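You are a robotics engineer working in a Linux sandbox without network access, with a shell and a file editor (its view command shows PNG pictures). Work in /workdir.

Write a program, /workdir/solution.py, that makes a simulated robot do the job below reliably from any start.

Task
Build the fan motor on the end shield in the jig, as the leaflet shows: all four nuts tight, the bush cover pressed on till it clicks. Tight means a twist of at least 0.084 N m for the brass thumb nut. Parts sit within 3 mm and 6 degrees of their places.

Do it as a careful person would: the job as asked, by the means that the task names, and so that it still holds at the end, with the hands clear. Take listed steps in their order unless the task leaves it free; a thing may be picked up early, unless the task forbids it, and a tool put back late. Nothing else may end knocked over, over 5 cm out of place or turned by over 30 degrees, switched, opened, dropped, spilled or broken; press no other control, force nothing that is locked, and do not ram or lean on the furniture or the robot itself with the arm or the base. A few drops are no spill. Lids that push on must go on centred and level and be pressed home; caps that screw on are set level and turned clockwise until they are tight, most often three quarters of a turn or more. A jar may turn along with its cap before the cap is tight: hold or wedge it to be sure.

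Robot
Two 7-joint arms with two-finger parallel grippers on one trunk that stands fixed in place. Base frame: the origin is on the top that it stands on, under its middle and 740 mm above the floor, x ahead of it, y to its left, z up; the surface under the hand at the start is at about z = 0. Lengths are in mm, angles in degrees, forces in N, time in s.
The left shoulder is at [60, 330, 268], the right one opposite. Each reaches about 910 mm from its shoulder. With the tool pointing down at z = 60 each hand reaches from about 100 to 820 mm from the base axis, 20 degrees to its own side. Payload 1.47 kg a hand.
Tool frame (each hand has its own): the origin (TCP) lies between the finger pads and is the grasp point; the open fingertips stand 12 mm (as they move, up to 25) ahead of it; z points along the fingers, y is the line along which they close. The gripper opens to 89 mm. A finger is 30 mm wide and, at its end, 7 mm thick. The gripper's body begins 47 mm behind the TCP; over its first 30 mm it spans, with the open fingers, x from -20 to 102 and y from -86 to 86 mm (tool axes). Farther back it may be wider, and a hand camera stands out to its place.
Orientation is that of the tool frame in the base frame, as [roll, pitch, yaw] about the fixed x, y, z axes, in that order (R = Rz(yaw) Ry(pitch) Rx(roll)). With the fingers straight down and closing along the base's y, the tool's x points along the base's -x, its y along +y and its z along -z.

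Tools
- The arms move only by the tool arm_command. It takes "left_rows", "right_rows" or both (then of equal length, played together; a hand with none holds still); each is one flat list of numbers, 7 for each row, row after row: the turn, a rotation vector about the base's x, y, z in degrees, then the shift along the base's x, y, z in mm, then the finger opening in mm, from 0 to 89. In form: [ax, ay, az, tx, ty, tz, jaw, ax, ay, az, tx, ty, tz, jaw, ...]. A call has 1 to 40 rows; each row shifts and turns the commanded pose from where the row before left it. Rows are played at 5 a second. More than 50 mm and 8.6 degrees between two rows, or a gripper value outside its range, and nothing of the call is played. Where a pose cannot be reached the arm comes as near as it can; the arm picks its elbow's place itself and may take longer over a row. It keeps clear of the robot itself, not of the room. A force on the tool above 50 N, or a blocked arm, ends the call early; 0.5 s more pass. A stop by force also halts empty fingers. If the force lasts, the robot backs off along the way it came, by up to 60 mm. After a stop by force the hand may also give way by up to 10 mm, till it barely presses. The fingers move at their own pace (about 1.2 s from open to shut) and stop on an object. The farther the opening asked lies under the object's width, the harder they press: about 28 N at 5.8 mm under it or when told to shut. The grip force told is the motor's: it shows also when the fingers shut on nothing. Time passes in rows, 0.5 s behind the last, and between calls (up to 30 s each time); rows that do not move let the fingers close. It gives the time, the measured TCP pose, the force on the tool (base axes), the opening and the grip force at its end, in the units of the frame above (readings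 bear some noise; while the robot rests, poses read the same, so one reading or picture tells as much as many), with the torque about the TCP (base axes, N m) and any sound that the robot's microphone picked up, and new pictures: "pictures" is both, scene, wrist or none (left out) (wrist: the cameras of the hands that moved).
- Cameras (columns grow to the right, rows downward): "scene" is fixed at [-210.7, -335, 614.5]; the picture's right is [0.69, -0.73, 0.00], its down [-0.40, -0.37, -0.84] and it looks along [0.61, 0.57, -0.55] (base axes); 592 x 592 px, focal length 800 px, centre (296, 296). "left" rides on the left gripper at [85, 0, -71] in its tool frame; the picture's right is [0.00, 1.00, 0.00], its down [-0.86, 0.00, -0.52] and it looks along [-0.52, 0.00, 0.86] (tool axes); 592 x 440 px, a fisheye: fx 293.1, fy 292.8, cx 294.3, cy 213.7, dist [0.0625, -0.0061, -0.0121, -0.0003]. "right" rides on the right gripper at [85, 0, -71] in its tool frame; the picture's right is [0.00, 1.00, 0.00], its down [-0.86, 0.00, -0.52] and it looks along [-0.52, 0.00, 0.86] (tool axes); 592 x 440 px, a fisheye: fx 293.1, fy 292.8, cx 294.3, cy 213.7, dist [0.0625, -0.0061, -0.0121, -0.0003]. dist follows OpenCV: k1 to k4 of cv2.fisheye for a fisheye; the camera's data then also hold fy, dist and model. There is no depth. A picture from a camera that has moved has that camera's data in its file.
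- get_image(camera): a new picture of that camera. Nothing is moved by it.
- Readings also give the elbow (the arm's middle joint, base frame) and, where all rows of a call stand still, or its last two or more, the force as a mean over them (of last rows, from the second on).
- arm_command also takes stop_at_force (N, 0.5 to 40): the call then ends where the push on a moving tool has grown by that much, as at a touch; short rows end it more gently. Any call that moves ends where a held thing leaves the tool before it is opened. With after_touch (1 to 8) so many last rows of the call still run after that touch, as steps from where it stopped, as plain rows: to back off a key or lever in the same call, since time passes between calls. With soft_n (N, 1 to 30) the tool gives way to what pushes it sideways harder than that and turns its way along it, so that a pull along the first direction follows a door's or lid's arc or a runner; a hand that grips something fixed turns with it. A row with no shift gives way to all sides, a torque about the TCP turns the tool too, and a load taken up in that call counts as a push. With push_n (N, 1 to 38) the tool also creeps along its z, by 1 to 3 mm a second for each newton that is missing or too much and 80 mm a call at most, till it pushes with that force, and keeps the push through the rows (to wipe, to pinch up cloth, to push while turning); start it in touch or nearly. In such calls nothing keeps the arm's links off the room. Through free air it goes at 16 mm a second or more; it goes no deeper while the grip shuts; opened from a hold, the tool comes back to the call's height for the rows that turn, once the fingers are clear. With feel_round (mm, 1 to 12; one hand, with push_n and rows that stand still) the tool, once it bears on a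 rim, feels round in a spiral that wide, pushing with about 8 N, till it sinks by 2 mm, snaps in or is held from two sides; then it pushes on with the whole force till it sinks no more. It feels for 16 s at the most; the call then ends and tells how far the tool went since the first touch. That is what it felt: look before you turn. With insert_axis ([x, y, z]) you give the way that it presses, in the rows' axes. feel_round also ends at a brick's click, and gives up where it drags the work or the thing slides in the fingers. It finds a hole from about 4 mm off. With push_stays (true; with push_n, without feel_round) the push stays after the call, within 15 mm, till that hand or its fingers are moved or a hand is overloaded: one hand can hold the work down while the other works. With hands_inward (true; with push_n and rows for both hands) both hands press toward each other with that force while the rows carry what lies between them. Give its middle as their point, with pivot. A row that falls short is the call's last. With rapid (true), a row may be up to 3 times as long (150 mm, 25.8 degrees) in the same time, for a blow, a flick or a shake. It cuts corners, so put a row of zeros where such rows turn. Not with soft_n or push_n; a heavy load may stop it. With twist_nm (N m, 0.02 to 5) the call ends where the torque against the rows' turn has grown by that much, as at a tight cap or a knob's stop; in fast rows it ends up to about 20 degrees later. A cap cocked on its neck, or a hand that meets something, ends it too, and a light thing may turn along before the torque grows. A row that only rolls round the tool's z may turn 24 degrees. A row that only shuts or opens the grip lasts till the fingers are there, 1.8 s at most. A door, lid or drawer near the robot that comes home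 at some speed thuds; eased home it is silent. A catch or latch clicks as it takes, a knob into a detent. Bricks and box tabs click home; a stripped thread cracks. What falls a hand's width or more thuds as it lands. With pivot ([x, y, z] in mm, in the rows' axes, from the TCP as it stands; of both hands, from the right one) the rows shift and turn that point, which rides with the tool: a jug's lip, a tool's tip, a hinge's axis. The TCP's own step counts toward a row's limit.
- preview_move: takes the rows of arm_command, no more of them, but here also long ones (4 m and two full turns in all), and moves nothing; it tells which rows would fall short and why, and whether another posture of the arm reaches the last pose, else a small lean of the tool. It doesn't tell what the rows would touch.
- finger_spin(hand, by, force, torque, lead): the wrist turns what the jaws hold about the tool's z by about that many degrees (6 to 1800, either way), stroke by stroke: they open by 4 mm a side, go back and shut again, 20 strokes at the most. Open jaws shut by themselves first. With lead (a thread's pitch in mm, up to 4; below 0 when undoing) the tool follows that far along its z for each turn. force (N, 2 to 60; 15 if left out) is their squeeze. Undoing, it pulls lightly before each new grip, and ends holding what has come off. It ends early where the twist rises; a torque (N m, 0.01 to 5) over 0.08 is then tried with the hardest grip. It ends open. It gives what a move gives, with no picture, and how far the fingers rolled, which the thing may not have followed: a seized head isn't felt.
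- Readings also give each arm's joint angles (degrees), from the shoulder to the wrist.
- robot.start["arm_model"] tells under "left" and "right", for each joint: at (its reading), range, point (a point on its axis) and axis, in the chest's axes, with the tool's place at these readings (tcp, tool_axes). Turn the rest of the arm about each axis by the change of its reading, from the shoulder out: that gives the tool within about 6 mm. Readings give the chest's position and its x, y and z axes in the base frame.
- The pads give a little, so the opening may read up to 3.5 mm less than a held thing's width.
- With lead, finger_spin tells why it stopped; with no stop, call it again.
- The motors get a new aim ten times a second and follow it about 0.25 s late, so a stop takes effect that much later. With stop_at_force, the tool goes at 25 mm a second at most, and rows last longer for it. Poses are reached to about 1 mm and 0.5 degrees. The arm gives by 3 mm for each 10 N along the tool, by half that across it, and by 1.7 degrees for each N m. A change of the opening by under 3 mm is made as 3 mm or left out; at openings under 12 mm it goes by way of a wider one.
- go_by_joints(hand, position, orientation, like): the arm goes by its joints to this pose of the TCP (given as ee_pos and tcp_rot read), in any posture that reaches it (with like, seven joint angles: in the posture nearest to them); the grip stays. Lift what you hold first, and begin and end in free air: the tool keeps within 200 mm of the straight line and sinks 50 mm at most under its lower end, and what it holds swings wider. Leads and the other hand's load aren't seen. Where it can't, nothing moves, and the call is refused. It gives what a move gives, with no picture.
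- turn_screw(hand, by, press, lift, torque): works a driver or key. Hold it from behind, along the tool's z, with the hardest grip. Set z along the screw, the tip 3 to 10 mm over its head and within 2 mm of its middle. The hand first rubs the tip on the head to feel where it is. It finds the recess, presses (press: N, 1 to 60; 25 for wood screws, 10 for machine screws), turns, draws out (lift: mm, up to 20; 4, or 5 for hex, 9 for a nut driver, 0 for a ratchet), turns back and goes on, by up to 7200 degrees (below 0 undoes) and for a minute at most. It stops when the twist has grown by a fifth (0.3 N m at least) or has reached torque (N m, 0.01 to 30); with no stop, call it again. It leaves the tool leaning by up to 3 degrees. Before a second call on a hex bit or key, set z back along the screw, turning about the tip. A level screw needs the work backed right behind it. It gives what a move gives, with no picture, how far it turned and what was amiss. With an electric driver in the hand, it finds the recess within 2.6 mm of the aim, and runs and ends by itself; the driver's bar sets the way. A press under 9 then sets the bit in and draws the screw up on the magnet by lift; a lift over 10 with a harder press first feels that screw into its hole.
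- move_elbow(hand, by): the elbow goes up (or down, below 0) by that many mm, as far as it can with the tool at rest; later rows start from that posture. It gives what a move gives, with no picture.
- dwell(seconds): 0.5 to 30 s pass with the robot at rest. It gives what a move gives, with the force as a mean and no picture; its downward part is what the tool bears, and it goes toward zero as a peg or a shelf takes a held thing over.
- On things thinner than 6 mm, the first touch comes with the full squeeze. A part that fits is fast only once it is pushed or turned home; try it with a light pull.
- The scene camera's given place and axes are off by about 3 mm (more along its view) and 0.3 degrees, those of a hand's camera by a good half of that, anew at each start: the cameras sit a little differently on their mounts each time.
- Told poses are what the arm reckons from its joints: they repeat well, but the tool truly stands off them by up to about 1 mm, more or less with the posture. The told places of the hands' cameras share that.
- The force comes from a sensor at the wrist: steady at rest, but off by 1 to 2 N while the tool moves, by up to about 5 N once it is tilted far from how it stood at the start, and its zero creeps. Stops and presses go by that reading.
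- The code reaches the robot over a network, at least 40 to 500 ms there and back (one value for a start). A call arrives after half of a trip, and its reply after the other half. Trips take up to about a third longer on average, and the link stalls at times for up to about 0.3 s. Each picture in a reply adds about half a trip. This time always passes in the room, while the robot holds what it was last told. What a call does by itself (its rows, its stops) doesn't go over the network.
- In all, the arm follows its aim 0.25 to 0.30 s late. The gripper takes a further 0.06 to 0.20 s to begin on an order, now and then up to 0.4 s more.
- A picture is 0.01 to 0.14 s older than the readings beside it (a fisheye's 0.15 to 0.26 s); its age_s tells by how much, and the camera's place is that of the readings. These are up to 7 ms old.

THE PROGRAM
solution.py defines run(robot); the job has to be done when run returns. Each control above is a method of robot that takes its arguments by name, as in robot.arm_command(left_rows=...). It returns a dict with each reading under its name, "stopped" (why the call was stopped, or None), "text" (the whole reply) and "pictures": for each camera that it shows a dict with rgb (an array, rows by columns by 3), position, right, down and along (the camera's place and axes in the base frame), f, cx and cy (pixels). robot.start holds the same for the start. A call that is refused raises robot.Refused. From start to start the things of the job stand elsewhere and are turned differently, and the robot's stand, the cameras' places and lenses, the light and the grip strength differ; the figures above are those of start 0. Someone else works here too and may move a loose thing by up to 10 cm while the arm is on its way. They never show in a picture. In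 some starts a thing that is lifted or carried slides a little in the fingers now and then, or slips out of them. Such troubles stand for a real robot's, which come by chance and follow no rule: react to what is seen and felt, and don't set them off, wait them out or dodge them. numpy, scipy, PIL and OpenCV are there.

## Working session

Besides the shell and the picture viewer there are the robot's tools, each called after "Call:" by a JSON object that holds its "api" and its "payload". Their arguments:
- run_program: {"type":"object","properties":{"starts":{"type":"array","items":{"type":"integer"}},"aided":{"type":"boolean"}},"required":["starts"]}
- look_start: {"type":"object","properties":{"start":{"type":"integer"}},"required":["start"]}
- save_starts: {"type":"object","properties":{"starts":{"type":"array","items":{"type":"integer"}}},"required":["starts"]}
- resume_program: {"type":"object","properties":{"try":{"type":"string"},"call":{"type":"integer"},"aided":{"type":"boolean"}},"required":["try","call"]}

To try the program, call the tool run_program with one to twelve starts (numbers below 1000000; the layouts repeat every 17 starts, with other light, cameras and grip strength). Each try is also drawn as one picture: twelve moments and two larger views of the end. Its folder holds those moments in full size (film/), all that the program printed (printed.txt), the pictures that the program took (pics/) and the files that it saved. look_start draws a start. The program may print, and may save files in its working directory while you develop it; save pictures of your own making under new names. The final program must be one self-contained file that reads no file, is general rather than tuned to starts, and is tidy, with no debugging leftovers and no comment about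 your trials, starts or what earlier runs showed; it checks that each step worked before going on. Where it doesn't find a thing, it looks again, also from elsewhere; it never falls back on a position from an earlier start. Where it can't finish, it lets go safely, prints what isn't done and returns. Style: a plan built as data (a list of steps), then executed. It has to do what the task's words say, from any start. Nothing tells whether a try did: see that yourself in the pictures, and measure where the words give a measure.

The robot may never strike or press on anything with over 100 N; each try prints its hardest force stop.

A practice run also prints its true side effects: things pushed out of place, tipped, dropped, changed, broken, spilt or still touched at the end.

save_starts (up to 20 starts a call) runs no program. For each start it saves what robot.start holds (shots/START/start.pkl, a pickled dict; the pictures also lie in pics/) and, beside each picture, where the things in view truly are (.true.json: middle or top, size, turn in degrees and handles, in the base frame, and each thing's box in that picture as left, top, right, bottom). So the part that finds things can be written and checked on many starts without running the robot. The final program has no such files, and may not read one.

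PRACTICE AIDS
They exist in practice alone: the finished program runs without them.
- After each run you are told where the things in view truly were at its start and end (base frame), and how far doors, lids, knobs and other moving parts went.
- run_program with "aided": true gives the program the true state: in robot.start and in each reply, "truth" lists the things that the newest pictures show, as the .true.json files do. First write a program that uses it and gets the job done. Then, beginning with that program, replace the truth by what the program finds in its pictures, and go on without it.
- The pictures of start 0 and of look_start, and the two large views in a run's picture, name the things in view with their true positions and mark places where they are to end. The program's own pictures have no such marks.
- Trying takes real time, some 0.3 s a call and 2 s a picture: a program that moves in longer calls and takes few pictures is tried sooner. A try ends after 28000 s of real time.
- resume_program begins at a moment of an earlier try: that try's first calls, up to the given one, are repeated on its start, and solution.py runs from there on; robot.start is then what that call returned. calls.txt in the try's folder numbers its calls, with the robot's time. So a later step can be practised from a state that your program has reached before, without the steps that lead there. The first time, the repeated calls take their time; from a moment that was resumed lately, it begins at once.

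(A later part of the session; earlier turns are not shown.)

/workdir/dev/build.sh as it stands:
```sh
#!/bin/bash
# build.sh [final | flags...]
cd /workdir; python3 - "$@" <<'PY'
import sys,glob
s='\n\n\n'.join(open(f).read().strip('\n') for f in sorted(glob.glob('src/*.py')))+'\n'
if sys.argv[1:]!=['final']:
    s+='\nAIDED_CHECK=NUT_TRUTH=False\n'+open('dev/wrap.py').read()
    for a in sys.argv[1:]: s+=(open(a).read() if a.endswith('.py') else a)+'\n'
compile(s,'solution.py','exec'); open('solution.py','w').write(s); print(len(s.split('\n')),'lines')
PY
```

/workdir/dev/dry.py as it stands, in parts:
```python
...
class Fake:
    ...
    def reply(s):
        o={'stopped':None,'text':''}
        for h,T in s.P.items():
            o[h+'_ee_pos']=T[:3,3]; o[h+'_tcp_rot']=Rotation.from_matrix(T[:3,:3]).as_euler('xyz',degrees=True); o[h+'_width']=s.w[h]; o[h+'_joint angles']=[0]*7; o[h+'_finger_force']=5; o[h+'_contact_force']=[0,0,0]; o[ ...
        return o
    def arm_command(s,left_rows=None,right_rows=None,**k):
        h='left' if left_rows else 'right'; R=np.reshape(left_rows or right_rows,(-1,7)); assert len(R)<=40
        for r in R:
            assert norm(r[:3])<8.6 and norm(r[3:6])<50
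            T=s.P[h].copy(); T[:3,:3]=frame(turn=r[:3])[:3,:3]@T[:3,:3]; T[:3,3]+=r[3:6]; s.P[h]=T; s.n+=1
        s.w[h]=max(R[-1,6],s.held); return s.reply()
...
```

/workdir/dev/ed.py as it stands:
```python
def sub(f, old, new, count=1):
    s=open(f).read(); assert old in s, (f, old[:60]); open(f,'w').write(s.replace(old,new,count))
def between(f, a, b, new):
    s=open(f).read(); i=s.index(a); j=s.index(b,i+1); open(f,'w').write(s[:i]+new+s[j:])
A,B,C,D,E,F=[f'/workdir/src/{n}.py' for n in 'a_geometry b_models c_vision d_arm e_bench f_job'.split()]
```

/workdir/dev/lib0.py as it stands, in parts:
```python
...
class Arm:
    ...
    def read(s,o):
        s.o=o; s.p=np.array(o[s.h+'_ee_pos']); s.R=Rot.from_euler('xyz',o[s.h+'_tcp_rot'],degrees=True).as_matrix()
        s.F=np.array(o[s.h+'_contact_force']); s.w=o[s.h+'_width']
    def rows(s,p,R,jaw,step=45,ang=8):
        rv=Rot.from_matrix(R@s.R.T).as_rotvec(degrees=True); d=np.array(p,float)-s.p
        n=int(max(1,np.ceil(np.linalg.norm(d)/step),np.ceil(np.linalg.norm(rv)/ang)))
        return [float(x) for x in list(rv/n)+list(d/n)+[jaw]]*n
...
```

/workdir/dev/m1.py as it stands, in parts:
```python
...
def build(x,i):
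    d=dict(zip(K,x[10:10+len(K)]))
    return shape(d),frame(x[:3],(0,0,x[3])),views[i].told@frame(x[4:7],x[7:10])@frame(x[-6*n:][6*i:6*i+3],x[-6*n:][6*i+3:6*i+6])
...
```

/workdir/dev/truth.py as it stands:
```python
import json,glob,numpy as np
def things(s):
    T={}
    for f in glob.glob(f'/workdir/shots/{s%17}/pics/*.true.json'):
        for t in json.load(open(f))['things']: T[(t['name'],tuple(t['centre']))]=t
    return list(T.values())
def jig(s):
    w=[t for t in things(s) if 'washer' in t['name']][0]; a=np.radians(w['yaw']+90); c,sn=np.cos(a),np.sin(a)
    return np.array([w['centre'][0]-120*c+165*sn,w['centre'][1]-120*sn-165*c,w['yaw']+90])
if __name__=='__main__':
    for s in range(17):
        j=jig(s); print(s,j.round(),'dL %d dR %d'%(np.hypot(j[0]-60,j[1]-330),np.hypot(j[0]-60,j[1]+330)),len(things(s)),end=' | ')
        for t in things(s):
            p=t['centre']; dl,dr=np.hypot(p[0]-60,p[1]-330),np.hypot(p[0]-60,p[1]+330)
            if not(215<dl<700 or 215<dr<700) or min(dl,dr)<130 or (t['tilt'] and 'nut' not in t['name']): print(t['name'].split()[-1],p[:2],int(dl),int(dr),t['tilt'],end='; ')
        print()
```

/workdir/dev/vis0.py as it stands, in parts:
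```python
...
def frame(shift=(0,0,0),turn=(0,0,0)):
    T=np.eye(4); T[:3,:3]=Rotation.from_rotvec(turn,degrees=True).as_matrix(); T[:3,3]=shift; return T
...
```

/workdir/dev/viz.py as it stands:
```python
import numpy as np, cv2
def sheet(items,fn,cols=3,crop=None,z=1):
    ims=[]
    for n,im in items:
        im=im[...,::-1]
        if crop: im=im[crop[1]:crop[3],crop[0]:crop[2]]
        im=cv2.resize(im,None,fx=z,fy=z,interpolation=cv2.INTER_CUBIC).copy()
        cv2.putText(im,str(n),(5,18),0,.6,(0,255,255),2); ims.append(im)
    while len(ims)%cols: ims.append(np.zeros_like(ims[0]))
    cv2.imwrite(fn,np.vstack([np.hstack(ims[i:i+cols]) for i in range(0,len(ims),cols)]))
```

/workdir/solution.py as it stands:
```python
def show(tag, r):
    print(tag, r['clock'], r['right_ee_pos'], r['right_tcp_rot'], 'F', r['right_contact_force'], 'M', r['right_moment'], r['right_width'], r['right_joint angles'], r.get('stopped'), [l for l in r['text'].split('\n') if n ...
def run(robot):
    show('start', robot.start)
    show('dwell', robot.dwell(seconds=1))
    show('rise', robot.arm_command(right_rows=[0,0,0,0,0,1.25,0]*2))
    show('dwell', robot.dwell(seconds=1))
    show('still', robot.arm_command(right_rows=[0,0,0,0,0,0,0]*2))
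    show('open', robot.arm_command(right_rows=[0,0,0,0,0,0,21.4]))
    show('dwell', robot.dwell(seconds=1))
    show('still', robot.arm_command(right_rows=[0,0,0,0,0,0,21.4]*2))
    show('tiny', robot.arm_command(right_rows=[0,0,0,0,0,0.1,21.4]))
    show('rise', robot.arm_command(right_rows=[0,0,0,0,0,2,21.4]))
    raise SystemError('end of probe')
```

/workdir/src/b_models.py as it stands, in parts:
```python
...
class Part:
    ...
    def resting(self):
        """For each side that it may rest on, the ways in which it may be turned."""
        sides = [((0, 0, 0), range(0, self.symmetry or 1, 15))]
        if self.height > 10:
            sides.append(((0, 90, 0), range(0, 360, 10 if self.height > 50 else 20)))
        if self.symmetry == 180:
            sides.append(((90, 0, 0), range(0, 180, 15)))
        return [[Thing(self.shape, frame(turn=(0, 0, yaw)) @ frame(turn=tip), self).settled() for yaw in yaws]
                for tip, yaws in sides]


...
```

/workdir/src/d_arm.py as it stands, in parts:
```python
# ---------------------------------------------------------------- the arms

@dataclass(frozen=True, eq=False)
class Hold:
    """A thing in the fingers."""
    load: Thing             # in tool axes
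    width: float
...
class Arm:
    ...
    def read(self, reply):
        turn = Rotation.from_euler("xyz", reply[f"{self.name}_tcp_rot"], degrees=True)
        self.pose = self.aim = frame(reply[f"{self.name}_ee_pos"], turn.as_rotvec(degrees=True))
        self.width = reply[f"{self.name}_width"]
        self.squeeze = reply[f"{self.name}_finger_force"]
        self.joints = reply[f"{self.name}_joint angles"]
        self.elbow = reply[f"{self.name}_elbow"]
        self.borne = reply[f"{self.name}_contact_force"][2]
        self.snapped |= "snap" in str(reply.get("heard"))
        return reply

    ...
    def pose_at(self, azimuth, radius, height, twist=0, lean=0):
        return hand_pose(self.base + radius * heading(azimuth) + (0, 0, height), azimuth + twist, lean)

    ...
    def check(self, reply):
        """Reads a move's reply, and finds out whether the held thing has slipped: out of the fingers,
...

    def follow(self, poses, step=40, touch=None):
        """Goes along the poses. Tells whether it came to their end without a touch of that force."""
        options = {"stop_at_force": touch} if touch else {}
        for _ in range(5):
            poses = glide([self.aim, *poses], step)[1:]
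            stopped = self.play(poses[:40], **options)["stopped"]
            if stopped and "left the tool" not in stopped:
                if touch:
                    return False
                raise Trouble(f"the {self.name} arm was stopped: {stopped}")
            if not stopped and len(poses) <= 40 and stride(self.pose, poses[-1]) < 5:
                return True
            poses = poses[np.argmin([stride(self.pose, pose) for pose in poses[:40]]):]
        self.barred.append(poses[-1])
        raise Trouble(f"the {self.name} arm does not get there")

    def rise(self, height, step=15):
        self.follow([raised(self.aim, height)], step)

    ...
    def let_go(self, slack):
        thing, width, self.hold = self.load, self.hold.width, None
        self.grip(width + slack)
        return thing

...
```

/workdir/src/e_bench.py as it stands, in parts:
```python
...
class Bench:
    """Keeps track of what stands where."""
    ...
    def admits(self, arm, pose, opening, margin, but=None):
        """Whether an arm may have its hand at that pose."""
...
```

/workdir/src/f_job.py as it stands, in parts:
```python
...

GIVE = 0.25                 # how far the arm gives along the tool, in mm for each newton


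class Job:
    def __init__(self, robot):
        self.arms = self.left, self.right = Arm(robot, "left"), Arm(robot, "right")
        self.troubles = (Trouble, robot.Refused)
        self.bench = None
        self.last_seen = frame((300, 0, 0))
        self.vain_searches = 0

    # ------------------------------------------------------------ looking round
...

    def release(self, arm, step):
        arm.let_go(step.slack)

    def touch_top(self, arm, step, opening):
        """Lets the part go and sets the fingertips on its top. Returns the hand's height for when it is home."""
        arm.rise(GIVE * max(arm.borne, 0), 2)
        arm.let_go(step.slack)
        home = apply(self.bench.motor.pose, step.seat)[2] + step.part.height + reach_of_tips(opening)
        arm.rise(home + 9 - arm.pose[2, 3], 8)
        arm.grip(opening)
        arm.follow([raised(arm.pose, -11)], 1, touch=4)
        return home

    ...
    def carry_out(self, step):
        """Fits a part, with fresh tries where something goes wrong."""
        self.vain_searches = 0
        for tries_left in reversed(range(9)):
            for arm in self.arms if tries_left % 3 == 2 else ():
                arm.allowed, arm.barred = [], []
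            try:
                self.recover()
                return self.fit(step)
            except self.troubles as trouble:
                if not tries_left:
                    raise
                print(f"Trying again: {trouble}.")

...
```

```bash
cd /workdir; awk 'NR>=225 && NR<=380 {printf "%s:%s:%s ", $1,$2,substr($4,1,3)}' runs/034_start694/calls.txt; cat dev/dry.py | head -80
```

```text
225:422.0:go_ 226:423.1:arm 227:424.4:arm 228:425.2:pre 229:425.5:pre 230:427.5:go_ 231:428.8:arm 232:429.5:pre 233:432.2:arm 234:433.6:arm 235:435.1:arm 236:437.0:arm 237:437.5:pre 238:438.8:arm 239:440.3:go_ 240:441.8:go_ 241:443.5:arm 242:445.0:arm 243:445.3:pre 244:446.4:arm 245:452.3:arm 246:454.0:arm 247:455.5:arm 248:457.2:arm 249:459.9:arm 250:460.2:pre 251:462.2:arm 252:462.5:pre 253:464.0:go_ 254:465.3:arm 255:466.6:arm 256:467.4:pre 257:467.8:pre 258:469.1:arm 259:471.6:go_ 260:472.8:arm 261:474.1:arm 262:475.0:pre 263:475.3:pre 264:476.6:arm 265:480.4:go_ 266:481.7:arm 267:483.0:arm 268:483.9:pre 269:484.3:pre 270:485.6:arm 271:487.4:go_ 272:488.6:arm 273:489.9:arm 274:490.8:pre 275:491.2:pre 276:492.5:arm 277:496.3:go_ 278:497.6:arm 279:498.9:arm 280:499.7:pre 281:500.1:pre 282:501.4:arm 283:503.9:go_ 284:505.2:arm 285:506.5:arm 286:507.9:pre 287:509.2:arm 288:511.3:go_ 289:511.6:pre 290:512.0:pre 291:513.5:arm 292:513.9:pre 293:515.6:go_ 294:518.1:go_ 295:519.8:go_ 296:522.6:arm 297:524.0:arm 298:525.1:pre 299:527.2:arm 300:529.0:go_ 301:530.8:go_ 302:532.5:go_ 303:532.9:pre 304:535.0:go_ 305:537.1:go_ 306:538.4:arm 307:539.7:arm 308:540.5:pre 309:541.8:arm 310:544.3:go_ 311:545.6:arm 312:546.9:arm 313:547.8:pre 314:549.0:arm 315:551.5:go_ 316:552.7:arm 317:554.0:arm 318:554.9:pre 319:556.2:arm 320:558.1:go_ 321:559.4:arm 322:560.7:arm 323:561.5:pre 324:561.9:pre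 325:563.2:arm 326:565.6:go_ 327:567.0:arm 328:568.2:arm 329:569.1:pre 330:570.5:arm 331:572.8:go_ 332:575.1:go_ 333:575.4:pre 334:577.7:arm 335:578.1:pre 336:580.5:go_ 337:581.8:arm 338:583.1:arm 339:585.8:arm 340:586.3:pre 341:587.6:arm 342:589.7:go_ 343:592.0:go_ 344:594.1:go_ 345:595.2:arm 346:596.5:arm 347:597.6:pre 348:599.7:arm 349:601.5:go_ 350:603.1:go_ 351:604.9:go_ 352:605.3:pre 353:607.4:go_ 354:609.4:go_ 355:610.7:arm 356:612.0:arm 357:612.8:pre 358:614.1:arm 359:616.6:go_ 360:617.9:arm 361:619.2:arm 362:620.1:pre 363:621.4:arm 364:623.8:go_ 365:625.1:arm 366:626.4:arm 367:627.2:pre 368:628.6:arm 369:630.3:go_ 370:631.6:arm 371:632.9:arm 372:633.8:pre 373:635.1:arm 374:637.5:go_ 375:638.8:arm 376:640.1:arm 377:641.0:pre 378:642.3:arm 379:644.7:go_ 380:646.0:arm import sys; exec(open('/workdir/dev/T.py').read())
import kin; _m=pickle.load(open('/workdir/shots/0/start.pkl','rb'))['arm_model']; KIN={h:kin.Kin(_m[h]) for h in ('left','right')}
class Fake:
    Refused=OSError
    def __init__(s):
        s.P={'left':hand_pose((321,260,340),-15),'right':hand_pose((321,-260,340),15)}; s.w={'left':88,'right':88}; s.n=0; s.start=s.reply()
    def reply(s):
        o={'stopped':None,'text':''}
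        for h,T in s.P.items():
            o[h+'_ee_pos']=T[:3,3]; o[h+'_tcp_rot']=Rotation.from_matrix(T[:3,:3]).as_euler('xyz',degrees=True); o[h+'_width']=s.w[h]; o[h+'_joint angles']=[0]*7; o[h+'_finger_force']=5; o[h+'_contact_force']=[0,0,0]; o[h+'_elbow']=np.array([60,330 if h=='left' else -330,500])
        return o
    def arm_command(s,left_rows=None,right_rows=None,**k):
        h='left' if left_rows else 'right'; R=np.reshape(left_rows or right_rows,(-1,7)); assert len(R)<=40
        for r in R:
            assert norm(r[:3])<8.6 and norm(r[3:6])<50
            T=s.P[h].copy(); T[:3,:3]=frame(turn=r[:3])[:3,:3]@T[:3,:3]; T[:3,3]+=r[3:6]; s.P[h]=T; s.n+=1
        s.w[h]=max(R[-1,6],s.held); return s.reply()
    held=0; hops=0; worst=(0,); lim=np.zeros(7); j6=(180,0); gap=(99,)
    def go_by_joints(s,hand,position,orientation,like):
        T=frame(position,Rotation.from_euler('xyz',orientation,degrees=True).as_rotvec(degrees=True)); arm=s.job.arms[hand=='right']
        q0,q1=np.array(arm.posture(s.P[hand])),np.array(like); K=KIN[hand]; M=K.fk(q1)[0]
        if stride(M,T)>8: print('IK off',round(stride(M,T)),arm.stance(T).round(),q1.round())
        a,b=arm.stance(s.P[hand].copy()),arm.stance(T); A0=K.fk(q0)[0]
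        for u in (.25,.5,.75):
            Q=K.fk(q0+(q1-q0)*u)[0]; N=arm.pose_at(*(a+(b-a)*u)); d=max(norm(apply(Q,p)-apply(N,p)) for p in [(0,0,25),(110,0,-80)])
            s.worst=max(s.worst,(round(d),a.round().tolist(),b.round().tolist()))
            for m in (0,3,6):
                if not s.job.bench.admits(arm,Q,arm.width,m) or arm.hold and not s.job.bench.is_clear([arm.hold.load.moved(Q)],m): s.gap=min(s.gap,(m,a.round().tolist(),b.round().tolist())); break
        s.lim=np.maximum(s.lim,abs(q1)); s.j6=min(s.j6[0],q1[5]),max(s.j6[1],q1[5]); s.hops+=1; s.P[hand]=T; return s.reply()
    def preview_move(s,**k): return {'text':'ok'}
def dry(L):
    r=Fake(); job=r.job=Job(r); j=TR.jig(L); J=frame((*j[:2],0),(0,0,j[2]))
    b=job.bench=Bench(job.arms,J,leaflet_true(L),[s.part for s in PLAN])
    b.loose+=[t for t in tthings(TR.things(L)) if not t.on_post]
    b.loose=[t.settled() if not t.on_post else t for t in b.loose]
    if b.missing(): print('missing',[p.name for p in b.missing()])
    for a in job.arms:
        a.home=next(p for p in [a.pose_at(az*a.side,260,340) for az in range(60,-46,-15)] if b.admits(a,p,88,40)); job.park(a)
    out=[f'L{L} homes %d %d'%tuple(a.stance(a.home)[0] for a in job.arms)]
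    Arm.look=lambda s:None; b.inspect=lambda v,t:t; job.check_load=lambda a:None
    global hollowness
    hollowness=lambda v,n: FLIP and n.lying
    take=job.take
    def tk(t,m):
        r.held=m.hold.width; ok=take(t,m); g=m.arm.stance(m.grasp); e=m.arm.stance(m.release)
        if ok and (V or not(m.hold.useful and (t.upright or t.part is NUT))): out.append(f"{t.part.name[:5]} {m.arm.name[0]} {'use' if m.hold.useful else 'SHIFT'} {g.round().astype(int).tolist()}>{e.round().astype(int).tolist()}")
        return ok
    job.take=tk
    t0=time.process_time()
    for st in PLAN:
        try:
            if not any(t.part is st.part for t in b.loose): raise Trouble('none')
            m=job.fetch(st); a=m.arm
            job.travel(a,b.lookout(m.release,a.hold)); a.follow([raised(m.release,a.pose[2,3]-m.release[2,3]),m.release]); a.let_go(st.slack); b.build(st); job.withdraw(a)
        except Trouble as e:
            out.append(f'!! {st.part.name}: {e}'); b.build(st)
            for a in job.arms: a.hold=None; r.P[a.name]=a.home; a.read(r.reply())
    print(('\n   ' if V else ' | ').join(out),'| cpu %.0f rows %d hops %d'%(time.process_time()-t0,r.n,r.hops),*(['\n     dev',r.worst,'gap',r.gap,'lim',r.lim.round(),np.round(r.j6)] if os.environ.get('K') else []),flush=True)
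V=int(os.environ.get('V',0)); FLIP=bool(int(os.environ.get('FLIP',0)))
for L in map(int,sys.argv[1:]): dry(L)
```

```bash
cd /workdir; python3 - <<'E'
exec(open('/workdir/dev/ed.py').read())
sub(D,'''        self.borne = reply[f"{self.name}_contact_force"][2]
''','''        self.force = np.array(reply[f"{self.name}_contact_force"])
''')
sub(D,'''    def follow(self, poses, step=40, touch=None):''','''    def ease(self):
        """Gives way until nothing pushes the hand up or aside, so that it does not spring off as it lets go."""
        for _ in range(8):
            push = self.force * (1, 1, self.force[2] > 0)
            if norm(push) < 1.5:
                return
            self.check(self.robot.arm_command(**self.rows([frame(GIVE * push) @ self.aim], self.jaw)))

    def follow(self, poses, step=40, touch=None):''')
sub(D,'''# ---------------------------------------------------------------- the arms

@dataclass''','''# ---------------------------------------------------------------- the arms

GIVE = 0.25                 # about how far an arm gives, in mm for each newton


@dataclass''')
sub(F,'''GIVE = 0.25                 # how far the arm gives along the tool, in mm for each newton


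class Job''','''class Job''')
sub(F,'''    def release(self, arm, step):
        arm.let_go''','''    def release(self, arm, step):
        arm.ease()
        arm.let_go''')
sub(F,'''        arm.rise(GIVE * max(arm.borne, 0), 2)
        arm.let_go(step.slack)
''','''        self.release(arm, step)
''')
sub(B,'''        sides = [((0, 0, 0), range(0, self.symmetry or 1, 15))]
        if self.height > 10:
            sides.append(((0, 90, 0), range(0, 360, 10 if self.height > 50 else 20)))
''','''        sides = [((0, 0, 0), range(0, self.symmetry or 1, 15)),
                 ((0, 90, 0), range(0, 360, 10 if self.height > 50 else 20))]
''')
E
cat > dev/probe8.py <<'E'
def _run(robot):
    job = Job(robot); jig = frame((328.3, 186.2, 0), (0, 0, -45))
    b = job.bench = Bench(job.arms, jig, jig @ frame((225, -28, 0)), [s.part for s in PLAN])
    b.loose = [r for r in b.loose if r.part is FELT][1:]
    for s in PLAN[:6]: b.build(s)
    for arm in job.arms:
        homes = [arm.pose_at(azimuth * arm.side, 260, 340) for azimuth in range(60, -46, -15)]
        arm.home = next((pose for pose in homes if b.admits(arm, pose, 88, 40)), arm.pose); arm.jaw = arm.width
    job.last_seen = b.rings[0].pose
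    job.carry_out(PLAN[6])
_wrapped = run
def run(robot):
    _wrapped(robot)
    raise SystemError('end of probe')
E
grep -n "def leaflet_true" -A6 dev/T.py; grep -n "^LEAF" dev/T.py | cut -c1-900; dev/build.sh dev/probe8.py; echo $((694%17))
```

```text
22:def leaflet_true(s):
23-    for _,P in sets():
24-        if _%17!=s%17: continue
25-        for n,c in P.items():
26-            if n[0] in 'lrc':
27-                for t in c['truth']:
28-                    if 'leaflet' in t['name']: return frame((*t['centre'][:2],0),(0,0,t['yaw']+90))@frame((-96.5,0,0))
--
56:def leaflet_true(s):
57-    j=TR.jig(s); l=LEAF[s%17]; return frame((*j[:2],0),(0,0,j[2]))@frame((*l[:2],0),(0,0,l[2]))
58-def tthings(ts): return [Thing(NAMES[t['name']].shape,true_pose(t),NAMES[t['name']]) for t in ts if t['name'] in NAMES]
59-
60-import hashlib
61-PARTS={p.name:p for p in NAMES.values()}
62-def meta(d):
55:LEAF={0:(225,-8,-3),1:(223,52,-2),2:(220,-20,0),3:(223,-4,-1),4:(177,-36,-6),5:(217,-32,4),6:(205,94,0),7:(216,59,-4),8:(235,12,0),9:(202,-4,-2),10:(226,-8,3),11:(225,-28,2),12:(235,-88,1),13:(210,-76,-2),14:(207,8,1),15:(222,56,4),16:(219,20,-2)}
1764 lines
14
```

```bash
cd /workdir; sed -i 's/jig @ frame((225, -28, 0))/jig @ frame((207, 8, 0), (0, 0, 1))/' dev/probe8.py; dev/build.sh dev/probe8.py; cd dev; python3 -c "
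exec(open('T.py').read())
print(TR.jig(14))"
```

```text
1764 lines
[328.47 187.18 -45.  ]
```

Call:
{"api": "resume_program", "payload": {"try": "034_start694", "call": 300, "aided": true}}

```text
start 694: the program crashed; ended at 713 s after 112 calls; force stops 0; side effects: none; picture: runs/043_start694/film.png
truly, at the start (base frame, mm): bronze bush middle [364.0, 326.0, 7.0], turned -151.0 degrees; felt oil ring middle [607.0, 296.0, 23.0], turned -135.0 degrees; bronze bush middle [419.0, 99.0, 7.0], turned 74.0 degrees; felt oil ring middle [569.0, 257.0, 23.0], turned -135.0 degrees; wound stator middle [211.0, 104.0, 21.0], turned -100.0 degrees; cage rotor middle [471.0, 419.0, 50.0], turned 71.0 degrees; blue spacer middle [419.0, 287.0, 6.0], turned 16.0 degrees; red fibre washer middle [530.0, 218.0, 22.0], turned -135.0 degrees; front end shield middle [164.0, -39.0, 13.0], turned 64.0 degrees; white shaft collar middle [311.0, 67.0, 8.0], turned 118.0 degrees; box capacitor middle [224.0, -138.0, 16.0], turned -79.0 degrees; brass thumb nut middle [206.0, 197.0, 7.0], turned 99.0 degrees; brass thumb nut middle [266.0, 355.0, 7.0], turned 101.0 degrees; brass thumb nut middle [304.0, -53.0, 7.0], turned -43.0 degrees; brass thumb nut middle [75.0, -26.0, 7.0], turned 88.0 degrees; black bush cover middle [131.0, 64.0, 8.0], turned 107.0 degrees
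truly, at the end (base frame, mm): bronze bush middle [364.0, 326.0, 7.0], turned -151.0 degrees; felt oil ring middle [607.0, 296.0, 23.0], turned -135.0 degrees; wound stator middle [329.0, 187.0, 52.0], turned -45.0 degrees; cage rotor middle [329.0, 187.0, 76.0], turned 11.0 degrees; blue spacer middle [329.0, 187.0, 70.0], turned -32.0 degrees; red fibre washer middle [329.0, 187.0, 78.0], turned -123.0 degrees; front end shield middle [164.0, -39.0, 13.0], turned 64.0 degrees; white shaft collar middle [311.0, 67.0, 8.0], turned 118.0 degrees; box capacitor middle [361.0, 154.0, 40.0], turned -135.0 degrees; brass thumb nut middle [206.0, 197.0, 7.0], turned 99.0 degrees; brass thumb nut middle [266.0, 355.0, 7.0], turned 101.0 degrees; brass thumb nut middle [304.0, -53.0, 7.0], turned -43.0 degrees; brass thumb nut middle [75.0, -26.0, 7.0], turned 88.0 degrees; black bush cover middle [131.0, 64.0, 8.0], turned 107.0 degrees; rear end shield middle [339.0, 177.0, 58.0], turned -135.0 degrees; fan motor leaflet middle [548.0, -20.0, 133.0], turned -133.0 degrees
Traceback (most recent call last):
  File "solution.py", line 1762, in run
    raise SystemError('end of probe')
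SystemError: end of probe
```

```bash
cd /workdir; grep -v "go_by_joints\|pictures=wrist" runs/043_start694/log.txt | cut -c1-220
```

```text
STEP 6 washer call 0 t 0 real 363
  . 2 531s r 1r j33 [468.  -49.5 311.1] F [-0.5 -0.6 -0.8] w 32.7 0.2 e-2/0
  . 9 540s l 2r j88 [373.9 228.3 279.7] F [0.9 0.1 0.2] w 88.0 0.1 e0/-2
  . 10 541s l 2r j88 picture=wrist [373.9 228.2 280.1] F [ 0.7  0.  -0.2] w 88.0 0.0 e0/-2
  . 13 545s l 2r j88 [374.3 228.  280.4] F [0.4 0.3 0.1] w 88.0 0.1 e1/-2
  . 15 549s l 2r j88 [389.  306.9 279.6] F [-0.1 -0.1  0.5] w 88.0 0.1 e6/-20
  . 16 550s l 2r j88 picture=wrist [389.1 306.6 279.7] F [0.1 0.2 0.7] w 88.0 0.0 e6/-20
  . 19 553s l 2r j88 [389.5 306.1 279.7] F [0.2 0.  0.5] w 88.0 0.0 e-0/-0
  . 21 558s l 2r j88 [389.1 353.3 280.3] F [ 0.9 -0.1 -0.1] w 88.0 0.1 e-7/24
  . 22 559s l 2r j88 picture=wrist [389.7 353.1 280. ] F [ 0.8 -0.5  0.1] w 88.0 0.0 e-7/23
  . 25 562s l 2r j88 [390.3 352.7 280.4] F [ 0.6 -0.6  0.4] w 88.0 0.0 e-1/3
  . 27 565s l 2r j88 [340.3 154.7 279.9] F [ 0.8 -0.6  0. ] w 88.0 0.2 e-6/20
  . 28 566s l 2r j88 picture=wrist [340.1 155.  280.1] F [ 0.6 -0.4  0.3] w 88.0 0.1 e-6/20
  . 30 570s l 2r j88 [340.4 155.3 280.4] F [ 0.5 -0.3  0.6] w 88.0 0.1 e0/-1
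  . 35 576s r 1r j15 [ 311.1 -262.4  340.7] F [-0.1  0.  -0.8] w 14.9 0.0 e0/3
  . 40 584s r 5r j15 [497.1 100.6  76. ] F [-0.5  0.  -0.6] w 14.9 0.0 e3/-6
  . 41 587s r 2r j15 picture=wrist [497.4 101.1  75.9] F [-0.6 -0.3 -0.5] w 14.9 0.0 e3/-5
 INSPECT washer@[504.1  92.6  10.5] ax[-0.79, -0.62, 0.0] yaw-142 -> washer@[502.4  94.8  10.5] ax[-0.8, -0.61, 0.0] yaw-143 score 0.87 TRUE [502.0, 95.0, 11.0] yaw -53.0 tilt 90 z [-3.0, 24.0]
 TAKE r SHIFT washer@[502.4  94.8  10.5] ax[-0.8, -0.61, 0.0] yaw-143 [ 45. 615.  30.  82.  -0.] > [ 53. 446.  30. -44.   0.]
  . 43 590s r 1r j15 [496.4 102.9  75.7] F [-0.3 -0.5 -0.6] w 14.9 0.1 e3/-5
  . 44 593s r 12r j15 stop_at=5 [495.8 103.3  30.1] F [-0.5  0.  -0.7] w 14.9 0.1 e3/-7
  . 45 595s r 1r j0 [495.8 103.3  30.1] F [-0.6 -0.1 -0.8] w 3.2 26.0 e3/-7
  . 46 596s r 3r j0 [495.8 103.3  30.1] F [-0.6 -0.2 -0.8] w 3.2 25.4 e3/-7
  . 47 598s r 6r j0 [495.9 102.8  76.6] F [ 0.  -0.3 -1. ] w 2.7 25.6 e1/-3
  . 51 605s r 5r j0 stop_at=4 [329.2  26.4  38.3] F [-0.1 -0.3 -0.9] w 2.7 25.0 e-2/3
  . 52 609s r 16r j0 stop_at=2 [329.   26.3  30.5] F [-0.4 -0.4 -0.4] w 2.7 25.1 e-2/4 TOUCH
  . 53 610s r 1r j15 [329.   26.3  30.4] F [-0.5 -0.4 -0.9] w 14.9 0.0 e-2/4
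  . 54 612s r 6r j15 [329.   25.8  75.7] F [-0.3 -0.6 -0.4] w 14.9 0.1 e-2/2
  . 61 620s l 1r j33 [189.9 555.1 340. ] F [ 0.3 -0.4  0.5] w 33.5 0.0 e-1/7
  . 66 629s l 2r j33 picture=wrist [320.   13.3  76.2] F [ 0.6 -0.3  0.5] w 33.5 0.0 e8/3
 INSPECT washer@[318.3  24.5  10.5] ax[0.16, -0.99, -0.0] yaw-174 -> washer@[318.   23.   10.5] ax[0.18, -0.98, -0.0] yaw-173 score 0.80 TRUE [319.0, 25.0, 11.0] yaw -171.0 tilt 90 z [-3.0, 24.0]
 TAKE l use washer@[318.   23.   10.5] ax[0.18, -0.98, -0.0] yaw-173 [-51. 411.  27. -29.  -0.] > [ 15. 395.  25. -61.  68.]
  . 68 632s l 1r j33 [320.1  12.1  76.3] F [ 0.3 -0.5  0.5] w 33.5 0.1 e8/3
  . 69 636s l 13r j33 stop_at=5 [320.   12.3  27.6] F [ 0.4 -0.4  0.8] w 33.2 0.0 e2/2
  . 70 638s l 1r j0 [319.9  12.3  27.7] F [ 0.4 -0.4  1.1] w 20.5 28.0 e2/2
  . 71 639s l 3r j0 [319.9  12.3  27.7] F [ 0.4 -0.5  1. ] w 20.5 27.8 e2/2
  . 72 641s l 7r j0 [320.4  12.2  76.6] F [ 0.3 -0.6  0.6] w 20.5 27.8 e2/0
  . 80 654s l 1r j0 [441.2 434.4  54.8] F [ 2.6 -2.  -2.7] w 20.5 28.1 e-2/-16
  . 81 656s l 5r j0 stop_at=4 [440.9 434.9  32.8] F [ 2.7 -1.9 -2.7] w 20.5 27.8 e-2/-18
  . 82 661s l 16r j0 stop_at=2 [440.3 434.5  22.4] F [ 2.5 -1.9 -2.1] w 20.5 28.4 e-0/-15 TOUCH
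  . 83 662s l 1r j33 [440.3 434.4  22.4] F [ 2.6 -1.9 -2.7] w 33.2 0.0 e-0/-15
  . 84 664s l 6r j33 [440.2 434.6  67.5] F [ 2.4 -1.9 -2.9] w 33.2 0.1 e-1/-12
  . 93 675s l 1r j33 [448.7 425.4  58.3] F [ 0.5 -0.4  0.7] w 33.2 0.1 e5/2
  . 94 677s l 2r j33 picture=wrist [448.8 425.4  58.4] F [ 0.4 -0.1  0.6] w 33.2 0.1 e5/2
 INSPECT washer@[448.5 426.    1.5] ax[-0.0, 0.0, 1.0] yaw-46 -> washer@[449.5 427.2   1.5] ax[0.0, 0.0, 1.0] yaw-0 score 0.86 TRUE [449.0, 428.0, 2.0] yaw -64.0 tilt 180 z [0.0, 3.0]
 TAKE l use washer@[449.5 427.2   1.5] ax[0.0, 0.0, 1.0] yaw-0 [ 14. 401.  27.   1.  -0.] > [-28. 304. 104. -17.   0.]
  . 96 680s l 1r j33 [448.7 425.6  60.4] F [ 0.3 -0.2  0.6] w 33.2 0.0 e5/2
  . 97 681s l 1r j33 [450.2 427.7  60.6] F [ 0.1 -0.4  0.6] w 33.2 0.1 e5/2
  . 98 682s l 1r j33 [449.7 427.2  58.1] F [ 0.3 -0.2  0.6] w 33.2 0.0 e5/3
  . 99 684s l 8r j33 stop_at=5 [449.3 426.9  26.5] F [ 0.4 -0.3  1.1] w 33.2 0.0 e-0/-1
  . 100 686s l 6r j33 stop_at=3 [449.3 426.9  24.7] F [ 0.2 -0.2  0.8] w 33.2 0.0 e-0/-1 TOUCH
  . 101 688s l 1r j0 [449.5 426.9  25.2] F [0.7 0.  2.2] w 20.5 28.0 e-0/-1
  . 102 690s l 3r j0 [449.4 426.9  25.2] F [ 0.9 -0.3  2.3] w 20.5 27.3 e-0/-1
  . 103 692s l 5r j0 [449.6 427.9  58.5] F [ 0.3 -0.2  0.5] w 20.5 27.3 e-1/-0
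  . 107 696s l 2r j0 picture=wrist [313.8 200.4 170.3] F [ 0.4 -0.2  0.9] w 20.5 28.0 e0/-1
   fit washer share 0.36 [0.1 0.1 0.3] turn 0.0
 LOAD shift [0. 0. 0.] lean -0.0 washer@[313.9 200.2 146.6] ax[0.0, 0.0, 1.0] yaw-135 TRUE [313.0, 202.0, 147.0] yaw -123.0 tilt 180 z [145.0, 148.0]
   fit 30 share 0.64 [ 1.3 -0.6  0. ] turn 0.4
   TIP [0.3 0.2 0. ]
  . 108 698s l 1r j0 [330.2 185.5 170.1] F [ 0.2 -0.2  0.7] w 20.5 27.7 e1/-3
  . 109 700s l 3r j0 stop_at=4 [330.  185.6 156.1] F [ 0.1 -0.1  1. ] w 20.5 27.2 e1/-3
  . 110 708s l 38r j0 stop_at=4 [329.6 185.7 101.2] F [ 0.3 -0.1  1.3] w 20.5 27.5 e1/-2 TOUCH
 INSERTED True height -1.0 off [ 0.1 -0.1 -1. ]
  . 111 710s l 1r j27 [329.6 185.7 101.2] F [0.3 0.1 0.7] w 26.5 0.0 e1/-2
  . 112 713s l 9r j27 [329.1 186.2 169.7] F [0.4 0.  0.7] w 26.5 0.0 e1/-3
END t 713 real 543
```

```bash
cd /workdir; grep -n -B16 -A12 "does not get there" runs/030_start688/log.txt | cut -c1-260; grep -l "does not get there" runs/*/printed.txt
```

```text
runs/014_start2/printed.txt
runs/014_start6/printed.txt
runs/024_start348/printed.txt
runs/027_start510/printed.txt
runs/030_start688/printed.txt
runs/034_start697/printed.txt
runs/034_start700/printed.txtgrep: runs/030_start688/log.txt: No such file or directory
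```

```bash
cd /workdir; for d in runs/02[247]_* runs/030_* runs/034_*; do if [ -s $d/printed.txt ]; then echo "$d: $(tr '\n' ' ' < $d/printed.txt | sed 's/Trying again: //g' | cut -c1-330)"; fi; done
```

```text
runs/022_start205: the front shield is not in the fingers. 
runs/022_start206: the felt ring is not in the fingers. 
runs/022_start208: the nut is not in the fingers. 
runs/022_start211: the fingers did not close on the nut. 
runs/022_start214: the stator is not in the fingers. the left arm has no clear way. 
runs/024_start342: the felt ring has slipped. Stopped: the felt ring is not to be seen. Not fitted: felt ring, cover, collar. 
runs/024_start343: the fingers met something at the bush. 
runs/024_start344: the fingers did not close on the bush. Stopped: the cover does not click. Not fitted: cover, collar. 
runs/024_start346: the felt ring has slipped. the felt ring has slipped. 
runs/024_start348: the left arm does not get there. the fingers did not close on the bush. 
runs/024_start350: the stator has slipped. 
runs/027_start351: Taking it anew: the bush has slipped. the rotor has slipped. the spacer does not go down into its seat. the spacer has slipped. the fingers met something at the spacer. the fingers met something at the spacer. the fingers met something at the spacer. the fingers met something at the spacer. the fingers met something at the space
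runs/027_start353: the nut has slipped. Taking it anew: the felt ring has slipped. 
runs/027_start355: the nut has slipped. 
runs/027_start510: the nut has slipped. the left arm does not get there. 
runs/027_start512: the fingers did not close on the bush. the rotor has slipped. the rotor has slipped. the rotor is out of reach. the rotor is out of reach. the rotor is out of reach. the rotor is out of reach. the rotor is out of reach. the rotor is out of reach. Stopped: the rotor is out of reach. Not fitted: rotor, spacer, washer, front shield
runs/027_start513: the nut has slipped. 
runs/027_start519: the nut has slipped. 
runs/030_start680: Taking it anew: the felt ring does not lie flat. 
runs/030_start683: the fingers met something at the bush. 
runs/030_start686: Taking it anew: the felt ring has slipped. 
runs/030_start688: the left arm does not get there. 
runs/030_start691: the felt ring has slipped. Taking it anew: the felt ring does not lie flat. the felt ring does not go down into its seat. Stopped: the felt ring is not to be seen. Not fitted: felt ring, cover, collar. 
runs/034_start694: the washer has slipped. the washer is not clearly seen. the washer is not clearly seen. the washer is not clearly seen. the washer is not clearly seen. the washer is not clearly seen. the washer is not clearly seen. the washer is not clearly seen. Stopped: the washer is not clearly seen. Not fitted: washer, front shield, nut, nu
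runs/034_start696: the stator has slipped. 
runs/034_start697: the left arm does not get there. 
runs/034_start698: the nut has slipped. 
runs/034_start700: the left arm does not get there. 
runs/034_start701: the rotor has slipped. the nut has slipped. Taking it anew: the bush does not go home. 
runs/034_start702: the fingers did not close on the nut. 
```

```bash
cd /workdir; ls runs/027_start510 runs/024_start348; ls runs/*/log.txt | wc -l;  for r in 027_start510 024_start348; do grep -n -B14 -A8 "does not get there" runs/$r/log.txt | cut -c1-330; done
```

```text
runs/024_start348:
calls.txt
film.png
printed.txt
solution.py

runs/027_start510:
calls.txt
film.png
printed.txt
solution.py
121grep: runs/027_start510/log.txt: No such file or directory
grep: runs/024_start348/log.txt: No such file or directory
```

```bash
cd /workdir; python3 - <<'E'
import itertools
for r in ('034_start697','034_start700','030_start688'):
    L=[l.split() for l in open(f'runs/{r}/calls.txt')]
    print(r)
    # runs of go_by_joints directly followed by >=5 arm commands with short durations
    for i in range(len(L)-6):
        if all(x[3]=='arm_command' for x in L[i+1:i+6]) and L[i][3]!='arm_command':
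            j=i+1
            while j<len(L) and L[j][3]=='arm_command': j+=1
            print('  ',L[i][0],L[i][1],L[i][3][:3],[round(float(L[k][1])-float(L[k-1][1]),1) for k in range(i+1,j)], L[j][3][:3] if j<len(L) else '')
E
```

```text
034_start697
   74 127.6 pre [0.9, 3.0, 1.5, 1.2, 1.9] pre
   81 139.5 go_ [1.1, 1.0, 3.8, 3.2, 1.5, 2.7] pre
   95 161.1 pre [0.8, 2.7, 1.4, 1.3, 1.6] pre
   104 173.4 go_ [1.8, 1.1, 4.0, 2.0, 6.9, 0.9, 1.0, 1.1, 1.0, 3.3, 1.9, 2.6, 1.1] pre
   126 210.5 pre [0.8, 2.7, 1.4, 1.3, 1.6] pre
   135 222.3 go_ [1.0, 1.1, 3.6, 3.0, 0.9, 1.0, 1.3, 1.2, 3.0, 2.7] pre
   161 264.1 go_ [1.1, 1.0, 1.7, 8.6, 1.1, 1.1, 2.6] pre
   180 296.9 pre [1.7, 1.6, 3.7, 1.0, 1.9] pre
   198 322.7 go_ [1.0, 1.1, 2.2, 7.9, 1.0, 1.7] pre
   220 355.5 go_ [1.0, 1.4, 1.2, 8.7, 1.0, 2.5] pre
   244 388.8 go_ [1.1, 1.3, 1.2, 8.3, 1.6, 2.4] pre
   259 416.9 pre [0.9, 3.0, 2.0, 1.3, 1.8] pre
   268 429.9 go_ [1.0, 1.6, 2.0, 3.8, 19.1, 1.4, 2.5, 0.8] pre
   301 489.5 pre [0.9, 2.8, 1.5, 1.2, 1.9] pre
   312 505.2 go_ [0.9, 1.6, 3.4, 1.3, 1.8] pre
   333 532.8 pre [0.8, 2.9, 1.4, 1.3, 1.8] pre
   384 734.9 go_ [1.0, 0.9, 1.6, 3.5, 1.3, 1.8] pre
   397 753.2 pre [0.9, 2.8, 1.5, 1.2, 1.9] pre
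   408 770.9 go_ [0.9, 1.6, 3.5, 1.3, 1.8] pre
   454 969.9 pre [0.8, 2.9, 1.0, 1.5, 1.3, 1.9] pre
   466 986.5 go_ [0.8, 1.7, 4.0, 1.2, 1.9] pre
   481 1006.6 pre [0.8, 2.9, 1.0, 1.4, 1.2, 1.9] pre
   514 1182.7 pre [0.8, 2.9, 1.0, 1.4, 1.2, 1.9] pre
   526 1199.9 go_ [0.9, 1.6, 3.8, 1.2, 1.9] pre
   548 1230.1 pre [0.9, 2.8, 1.1, 1.5, 1.2, 1.9] pre
   581 1426.0 pre [1.1, 1.1, 3.1, 1.5, 1.2, 1.7] mov
   591 1439.8 go_ [1.0, 1.4, 1.3, 6.8, 17.3, 0.8, 1.5, 1.2, 1.1, 1.0, 3.1, 2.4, 2.0, 1.1] pre
   616 1489.8 go_ [2.6, 1.7, 1.3, 1.2, 1.7] pre
   625 1502.4 go_ [1.0, 1.2, 2.4, 2.6, 0.9, 0.8, 1.1, 1.2, 1.3, 3.0, 2.1] pre
   651 1534.6 pre [1.1, 1.1, 1.1, 0.8, 0.9, 0.9, 0.8, 0.9] mov
   681 1568.7 go_ [1.0, 1.2, 2.0, 5.6, 0.8, 1.1, 1.2, 1.5, 2.7, 1.9, 2.5, 1.0, 1.8] pre
   716 1621.7 go_ [1.0, 1.3, 1.2, 5.1, 1.2, 1.9] pre
034_start700
   69 120.6 pre [0.9, 3.0, 1.5, 1.3, 1.9] pre
   77 132.3 go_ [1.0, 1.1, 3.9, 3.2, 1.1, 2.7] pre
   108 166.5 pre [1.1, 1.2, 1.1, 0.9, 0.9, 0.9, 0.8, 0.9] mov
   143 199.5 pre [1.3, 1.0, 1.1, 1.3, 2.9, 1.5, 1.3, 1.7] mov
   156 218.8 go_ [1.1, 1.3, 1.6, 3.6, 1.3, 1.9] pre
   176 244.8 go_ [1.1, 1.0, 4.1, 1.8, 11.3, 0.9, 1.5, 1.3, 1.3, 3.0, 1.9, 0.9, 2.7] pre
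   205 295.7 go_ [1.1, 1.1, 3.7, 1.9, 1.9, 1.0, 1.6, 1.3, 1.2, 3.2, 2.9] pre
   224 328.0 pre [0.9, 3.9, 2.0, 1.3, 2.3] pre
   233 342.7 go_ [1.1, 1.2, 1.7, 8.7, 1.2, 1.6, 2.8] pre
   256 382.4 go_ [1.1, 1.1, 2.2, 8.1, 1.3, 1.7] pre
   278 417.0 go_ [1.1, 1.3, 1.4, 8.6, 1.7, 2.5] pre
   304 453.0 go_ [1.1, 1.3, 1.3, 8.6, 1.0, 2.6] pre
   341 517.6 go_ [1.1, 1.3, 2.0, 8.0, 1.2, 2.5] pre
   356 541.7 pre [0.9, 2.9, 1.1, 1.6, 1.3, 1.9] pre
   368 558.5 go_ [0.9, 1.7, 3.6, 1.3, 1.9] pre
   383 578.4 pre [0.9, 2.9, 1.1, 1.8, 1.3, 1.8] pre
   423 764.8 go_ [0.9, 2.7, 1.5, 1.2, 1.8] pre
   432 777.1 go_ [1.4, 1.7, 3.5, 1.3, 1.9] pre
   455 809.3 pre [0.9, 2.9, 1.5, 1.3, 1.9] pre
   462 821.4 go_ [0.9, 1.7, 3.2, 1.3, 1.9] pre
   471 834.3 pre [1.0, 2.8, 1.5, 1.3, 1.9] pre
   483 852.5 go_ [1.1, 1.7, 3.9, 1.1, 1.9] pre
   549 1072.7 pre [0.9, 2.9, 1.5, 1.3, 1.9] pre
   556 1082.8 go_ [0.9, 1.7, 3.3, 1.3, 1.9] pre
   567 1096.1 pre [0.9, 2.9, 1.5, 1.3, 1.9] pre
   578 1112.6 go_ [0.9, 1.7, 3.7, 1.3, 1.8] pre
   599 1141.4 pre [0.9, 2.9, 1.5, 1.3, 2.0] pre
   607 1152.9 go_ [1.2, 1.1, 2.8, 2.0, 2.7] fin
   649 1354.0 go_ [0.8, 1.7, 3.6, 1.3, 2.1] pre
   664 1374.2 pre [0.9, 2.9, 1.3, 1.3, 1.9] pre
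   672 1385.6 go_ [1.1, 1.2, 2.7, 1.7, 2.8] fin
   701 1560.7 go_ [1.1, 1.5, 1.2, 7.0, 17.3, 1.1, 2.4, 1.3, 1.1, 1.3, 2.8, 2.5, 1.7, 1.4] pre
   735 1628.1 go_ [1.1, 2.0, 2.4, 2.2, 1.9, 1.1, 1.7, 1.3, 1.3, 2.6, 2.1] pre
   764 1671.6 go_ [1.1, 1.2, 2.1, 5.1, 0.9, 1.3, 1.3, 1.2, 2.8, 1.9, 1.9, 1.1] pre
   792 1711.8 go_ [1.1, 1.9, 1.3, 2.2, 7.8, 1.7, 1.9] pre
030_start688
   74 127.8 pre [0.8, 3.2, 1.6, 1.3, 1.9] pre
   81 138.2 go_ [1.1, 1.1, 3.9, 3.1, 1.1, 2.7] pre
   103 169.6 go_ [1.1, 1.1, 4.1, 2.2, 7.6, 0.9, 1.5, 1.3, 1.1, 2.9, 2.6, 2.7, 1.1] pre
   141 225.8 go_ [1.1, 1.1, 3.7, 3.0, 0.9, 1.8, 1.3, 1.2, 3.2, 2.7] pre
   166 268.0 go_ [1.1, 1.1, 1.7, 9.0, 1.1, 2.7] pre
   186 302.8 go_ [1.1, 1.2, 2.3, 8.0, 1.3, 1.7] pre
   207 335.9 go_ [1.1, 1.4, 1.3, 8.7, 1.1, 2.5] pre
   233 375.2 go_ [1.1, 1.4, 1.3, 8.6, 1.6, 2.5] pre
   247 401.7 pre [0.9, 2.7, 0.9, 0.9, 0.9, 0.9, 1.7] pre
   274 439.5 go_ [1.2, 1.7, 3.2, 1.3, 1.9] pre
   293 469.1 go_ [1.1, 1.4, 2.1, 5.4, 18.2, 2.1, 2.5, 1.3] pre
   309 510.0 pre [0.9, 2.9, 1.1, 1.5, 1.3, 1.9] pre
   323 529.5 go_ [1.0, 1.7, 3.8, 1.2, 2.0] pre
   338 549.7 pre [0.9, 2.9, 1.1, 1.5, 1.3, 1.9] pre
   348 563.3 go_ [1.1, 1.1, 2.8, 1.8, 2.3] fin
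   370 725.9 pre [0.9, 2.8, 1.1, 1.6, 1.2, 2.0] pre
   382 742.9 go_ [0.9, 1.7, 3.4, 1.3, 1.9] pre
   397 762.5 pre [0.9, 2.9, 1.1, 1.6, 1.3, 2.0] pre
   406 775.0 go_ [1.1, 1.1, 2.7, 1.8, 2.4] fin
   434 949.8 pre [0.8, 2.9, 1.1, 1.6, 1.3, 1.9] pre
   446 966.4 go_ [0.8, 1.7, 3.7, 1.3, 1.9] pre
   463 988.1 go_ [2.9, 1.1, 1.4, 1.3, 1.9] pre
   493 1181.0 pre [0.9, 2.9, 1.1, 1.6, 1.3, 1.8] pre
   505 1198.2 go_ [0.9, 1.7, 3.4, 1.3, 1.9] pre
   520 1218.0 pre [0.9, 2.9, 1.1, 1.6, 1.3, 1.9] pre
   529 1230.4 go_ [1.1, 1.1, 2.7, 1.7, 2.7] fin
   562 1415.0 go_ [1.2, 1.4, 1.3, 6.8, 7.4, 0.9, 1.5, 1.1, 1.3, 2.9, 2.7, 2.1, 1.3] pre
   589 1459.2 pre [2.8, 1.3, 1.3, 0.7, 1.5] pre
   599 1472.6 go_ [1.1, 1.2, 2.5, 2.8, 0.9, 1.1, 1.0, 1.3, 2.9, 2.1] pre
   621 1503.9 pre [0.9, 2.7, 1.5, 1.3, 1.7] pre
   629 1514.7 go_ [1.1, 1.2, 2.1, 5.2, 0.9, 1.7, 1.4, 1.3, 3.0, 2.0, 1.8, 1.9, 1.3] pre
   664 1570.3 go_ [1.9, 1.2, 1.3, 5.2, 1.3, 1.9] pre
```

```bash
cd /workdir; sed -n 96,125p runs/034_start700/calls.txt | tr '\n' ';'; cat > solution.py <<'E'
def run(robot):
    print(robot.start['text'][:1800].split('truth')[0])
    raise SystemError('end of probe')
E
```

```text
96 151.0 s preview_move;97 152.7 s go_by_joints;98 154.4 s go_by_joints;99 155.9 s go_by_joints;100 156.0 s preview_move;101 156.2 s preview_move;102 158.1 s arm_command;103 158.3 s preview_move;104 160.1 s go_by_joints;105 161.9 s go_by_joints;106 163.2 s arm_command;107 164.3 s arm_command;108 166.5 s preview_move;109 167.6 s arm_command;110 168.8 s arm_command;111 169.9 s arm_command;112 170.8 s arm_command;113 171.7 s arm_command;114 172.6 s arm_command;115 173.4 s arm_command;116 174.3 s arm_command;117 176.9 s move_elbow;118 177.1 s preview_move;119 178.2 s arm_command;120 179.9 s go_by_joints;121 181.8 s go_by_joints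;122 181.9 s preview_move;123 182.3 s preview_move;124 182.7 s preview_move;125 183.2 s preview_move;
```

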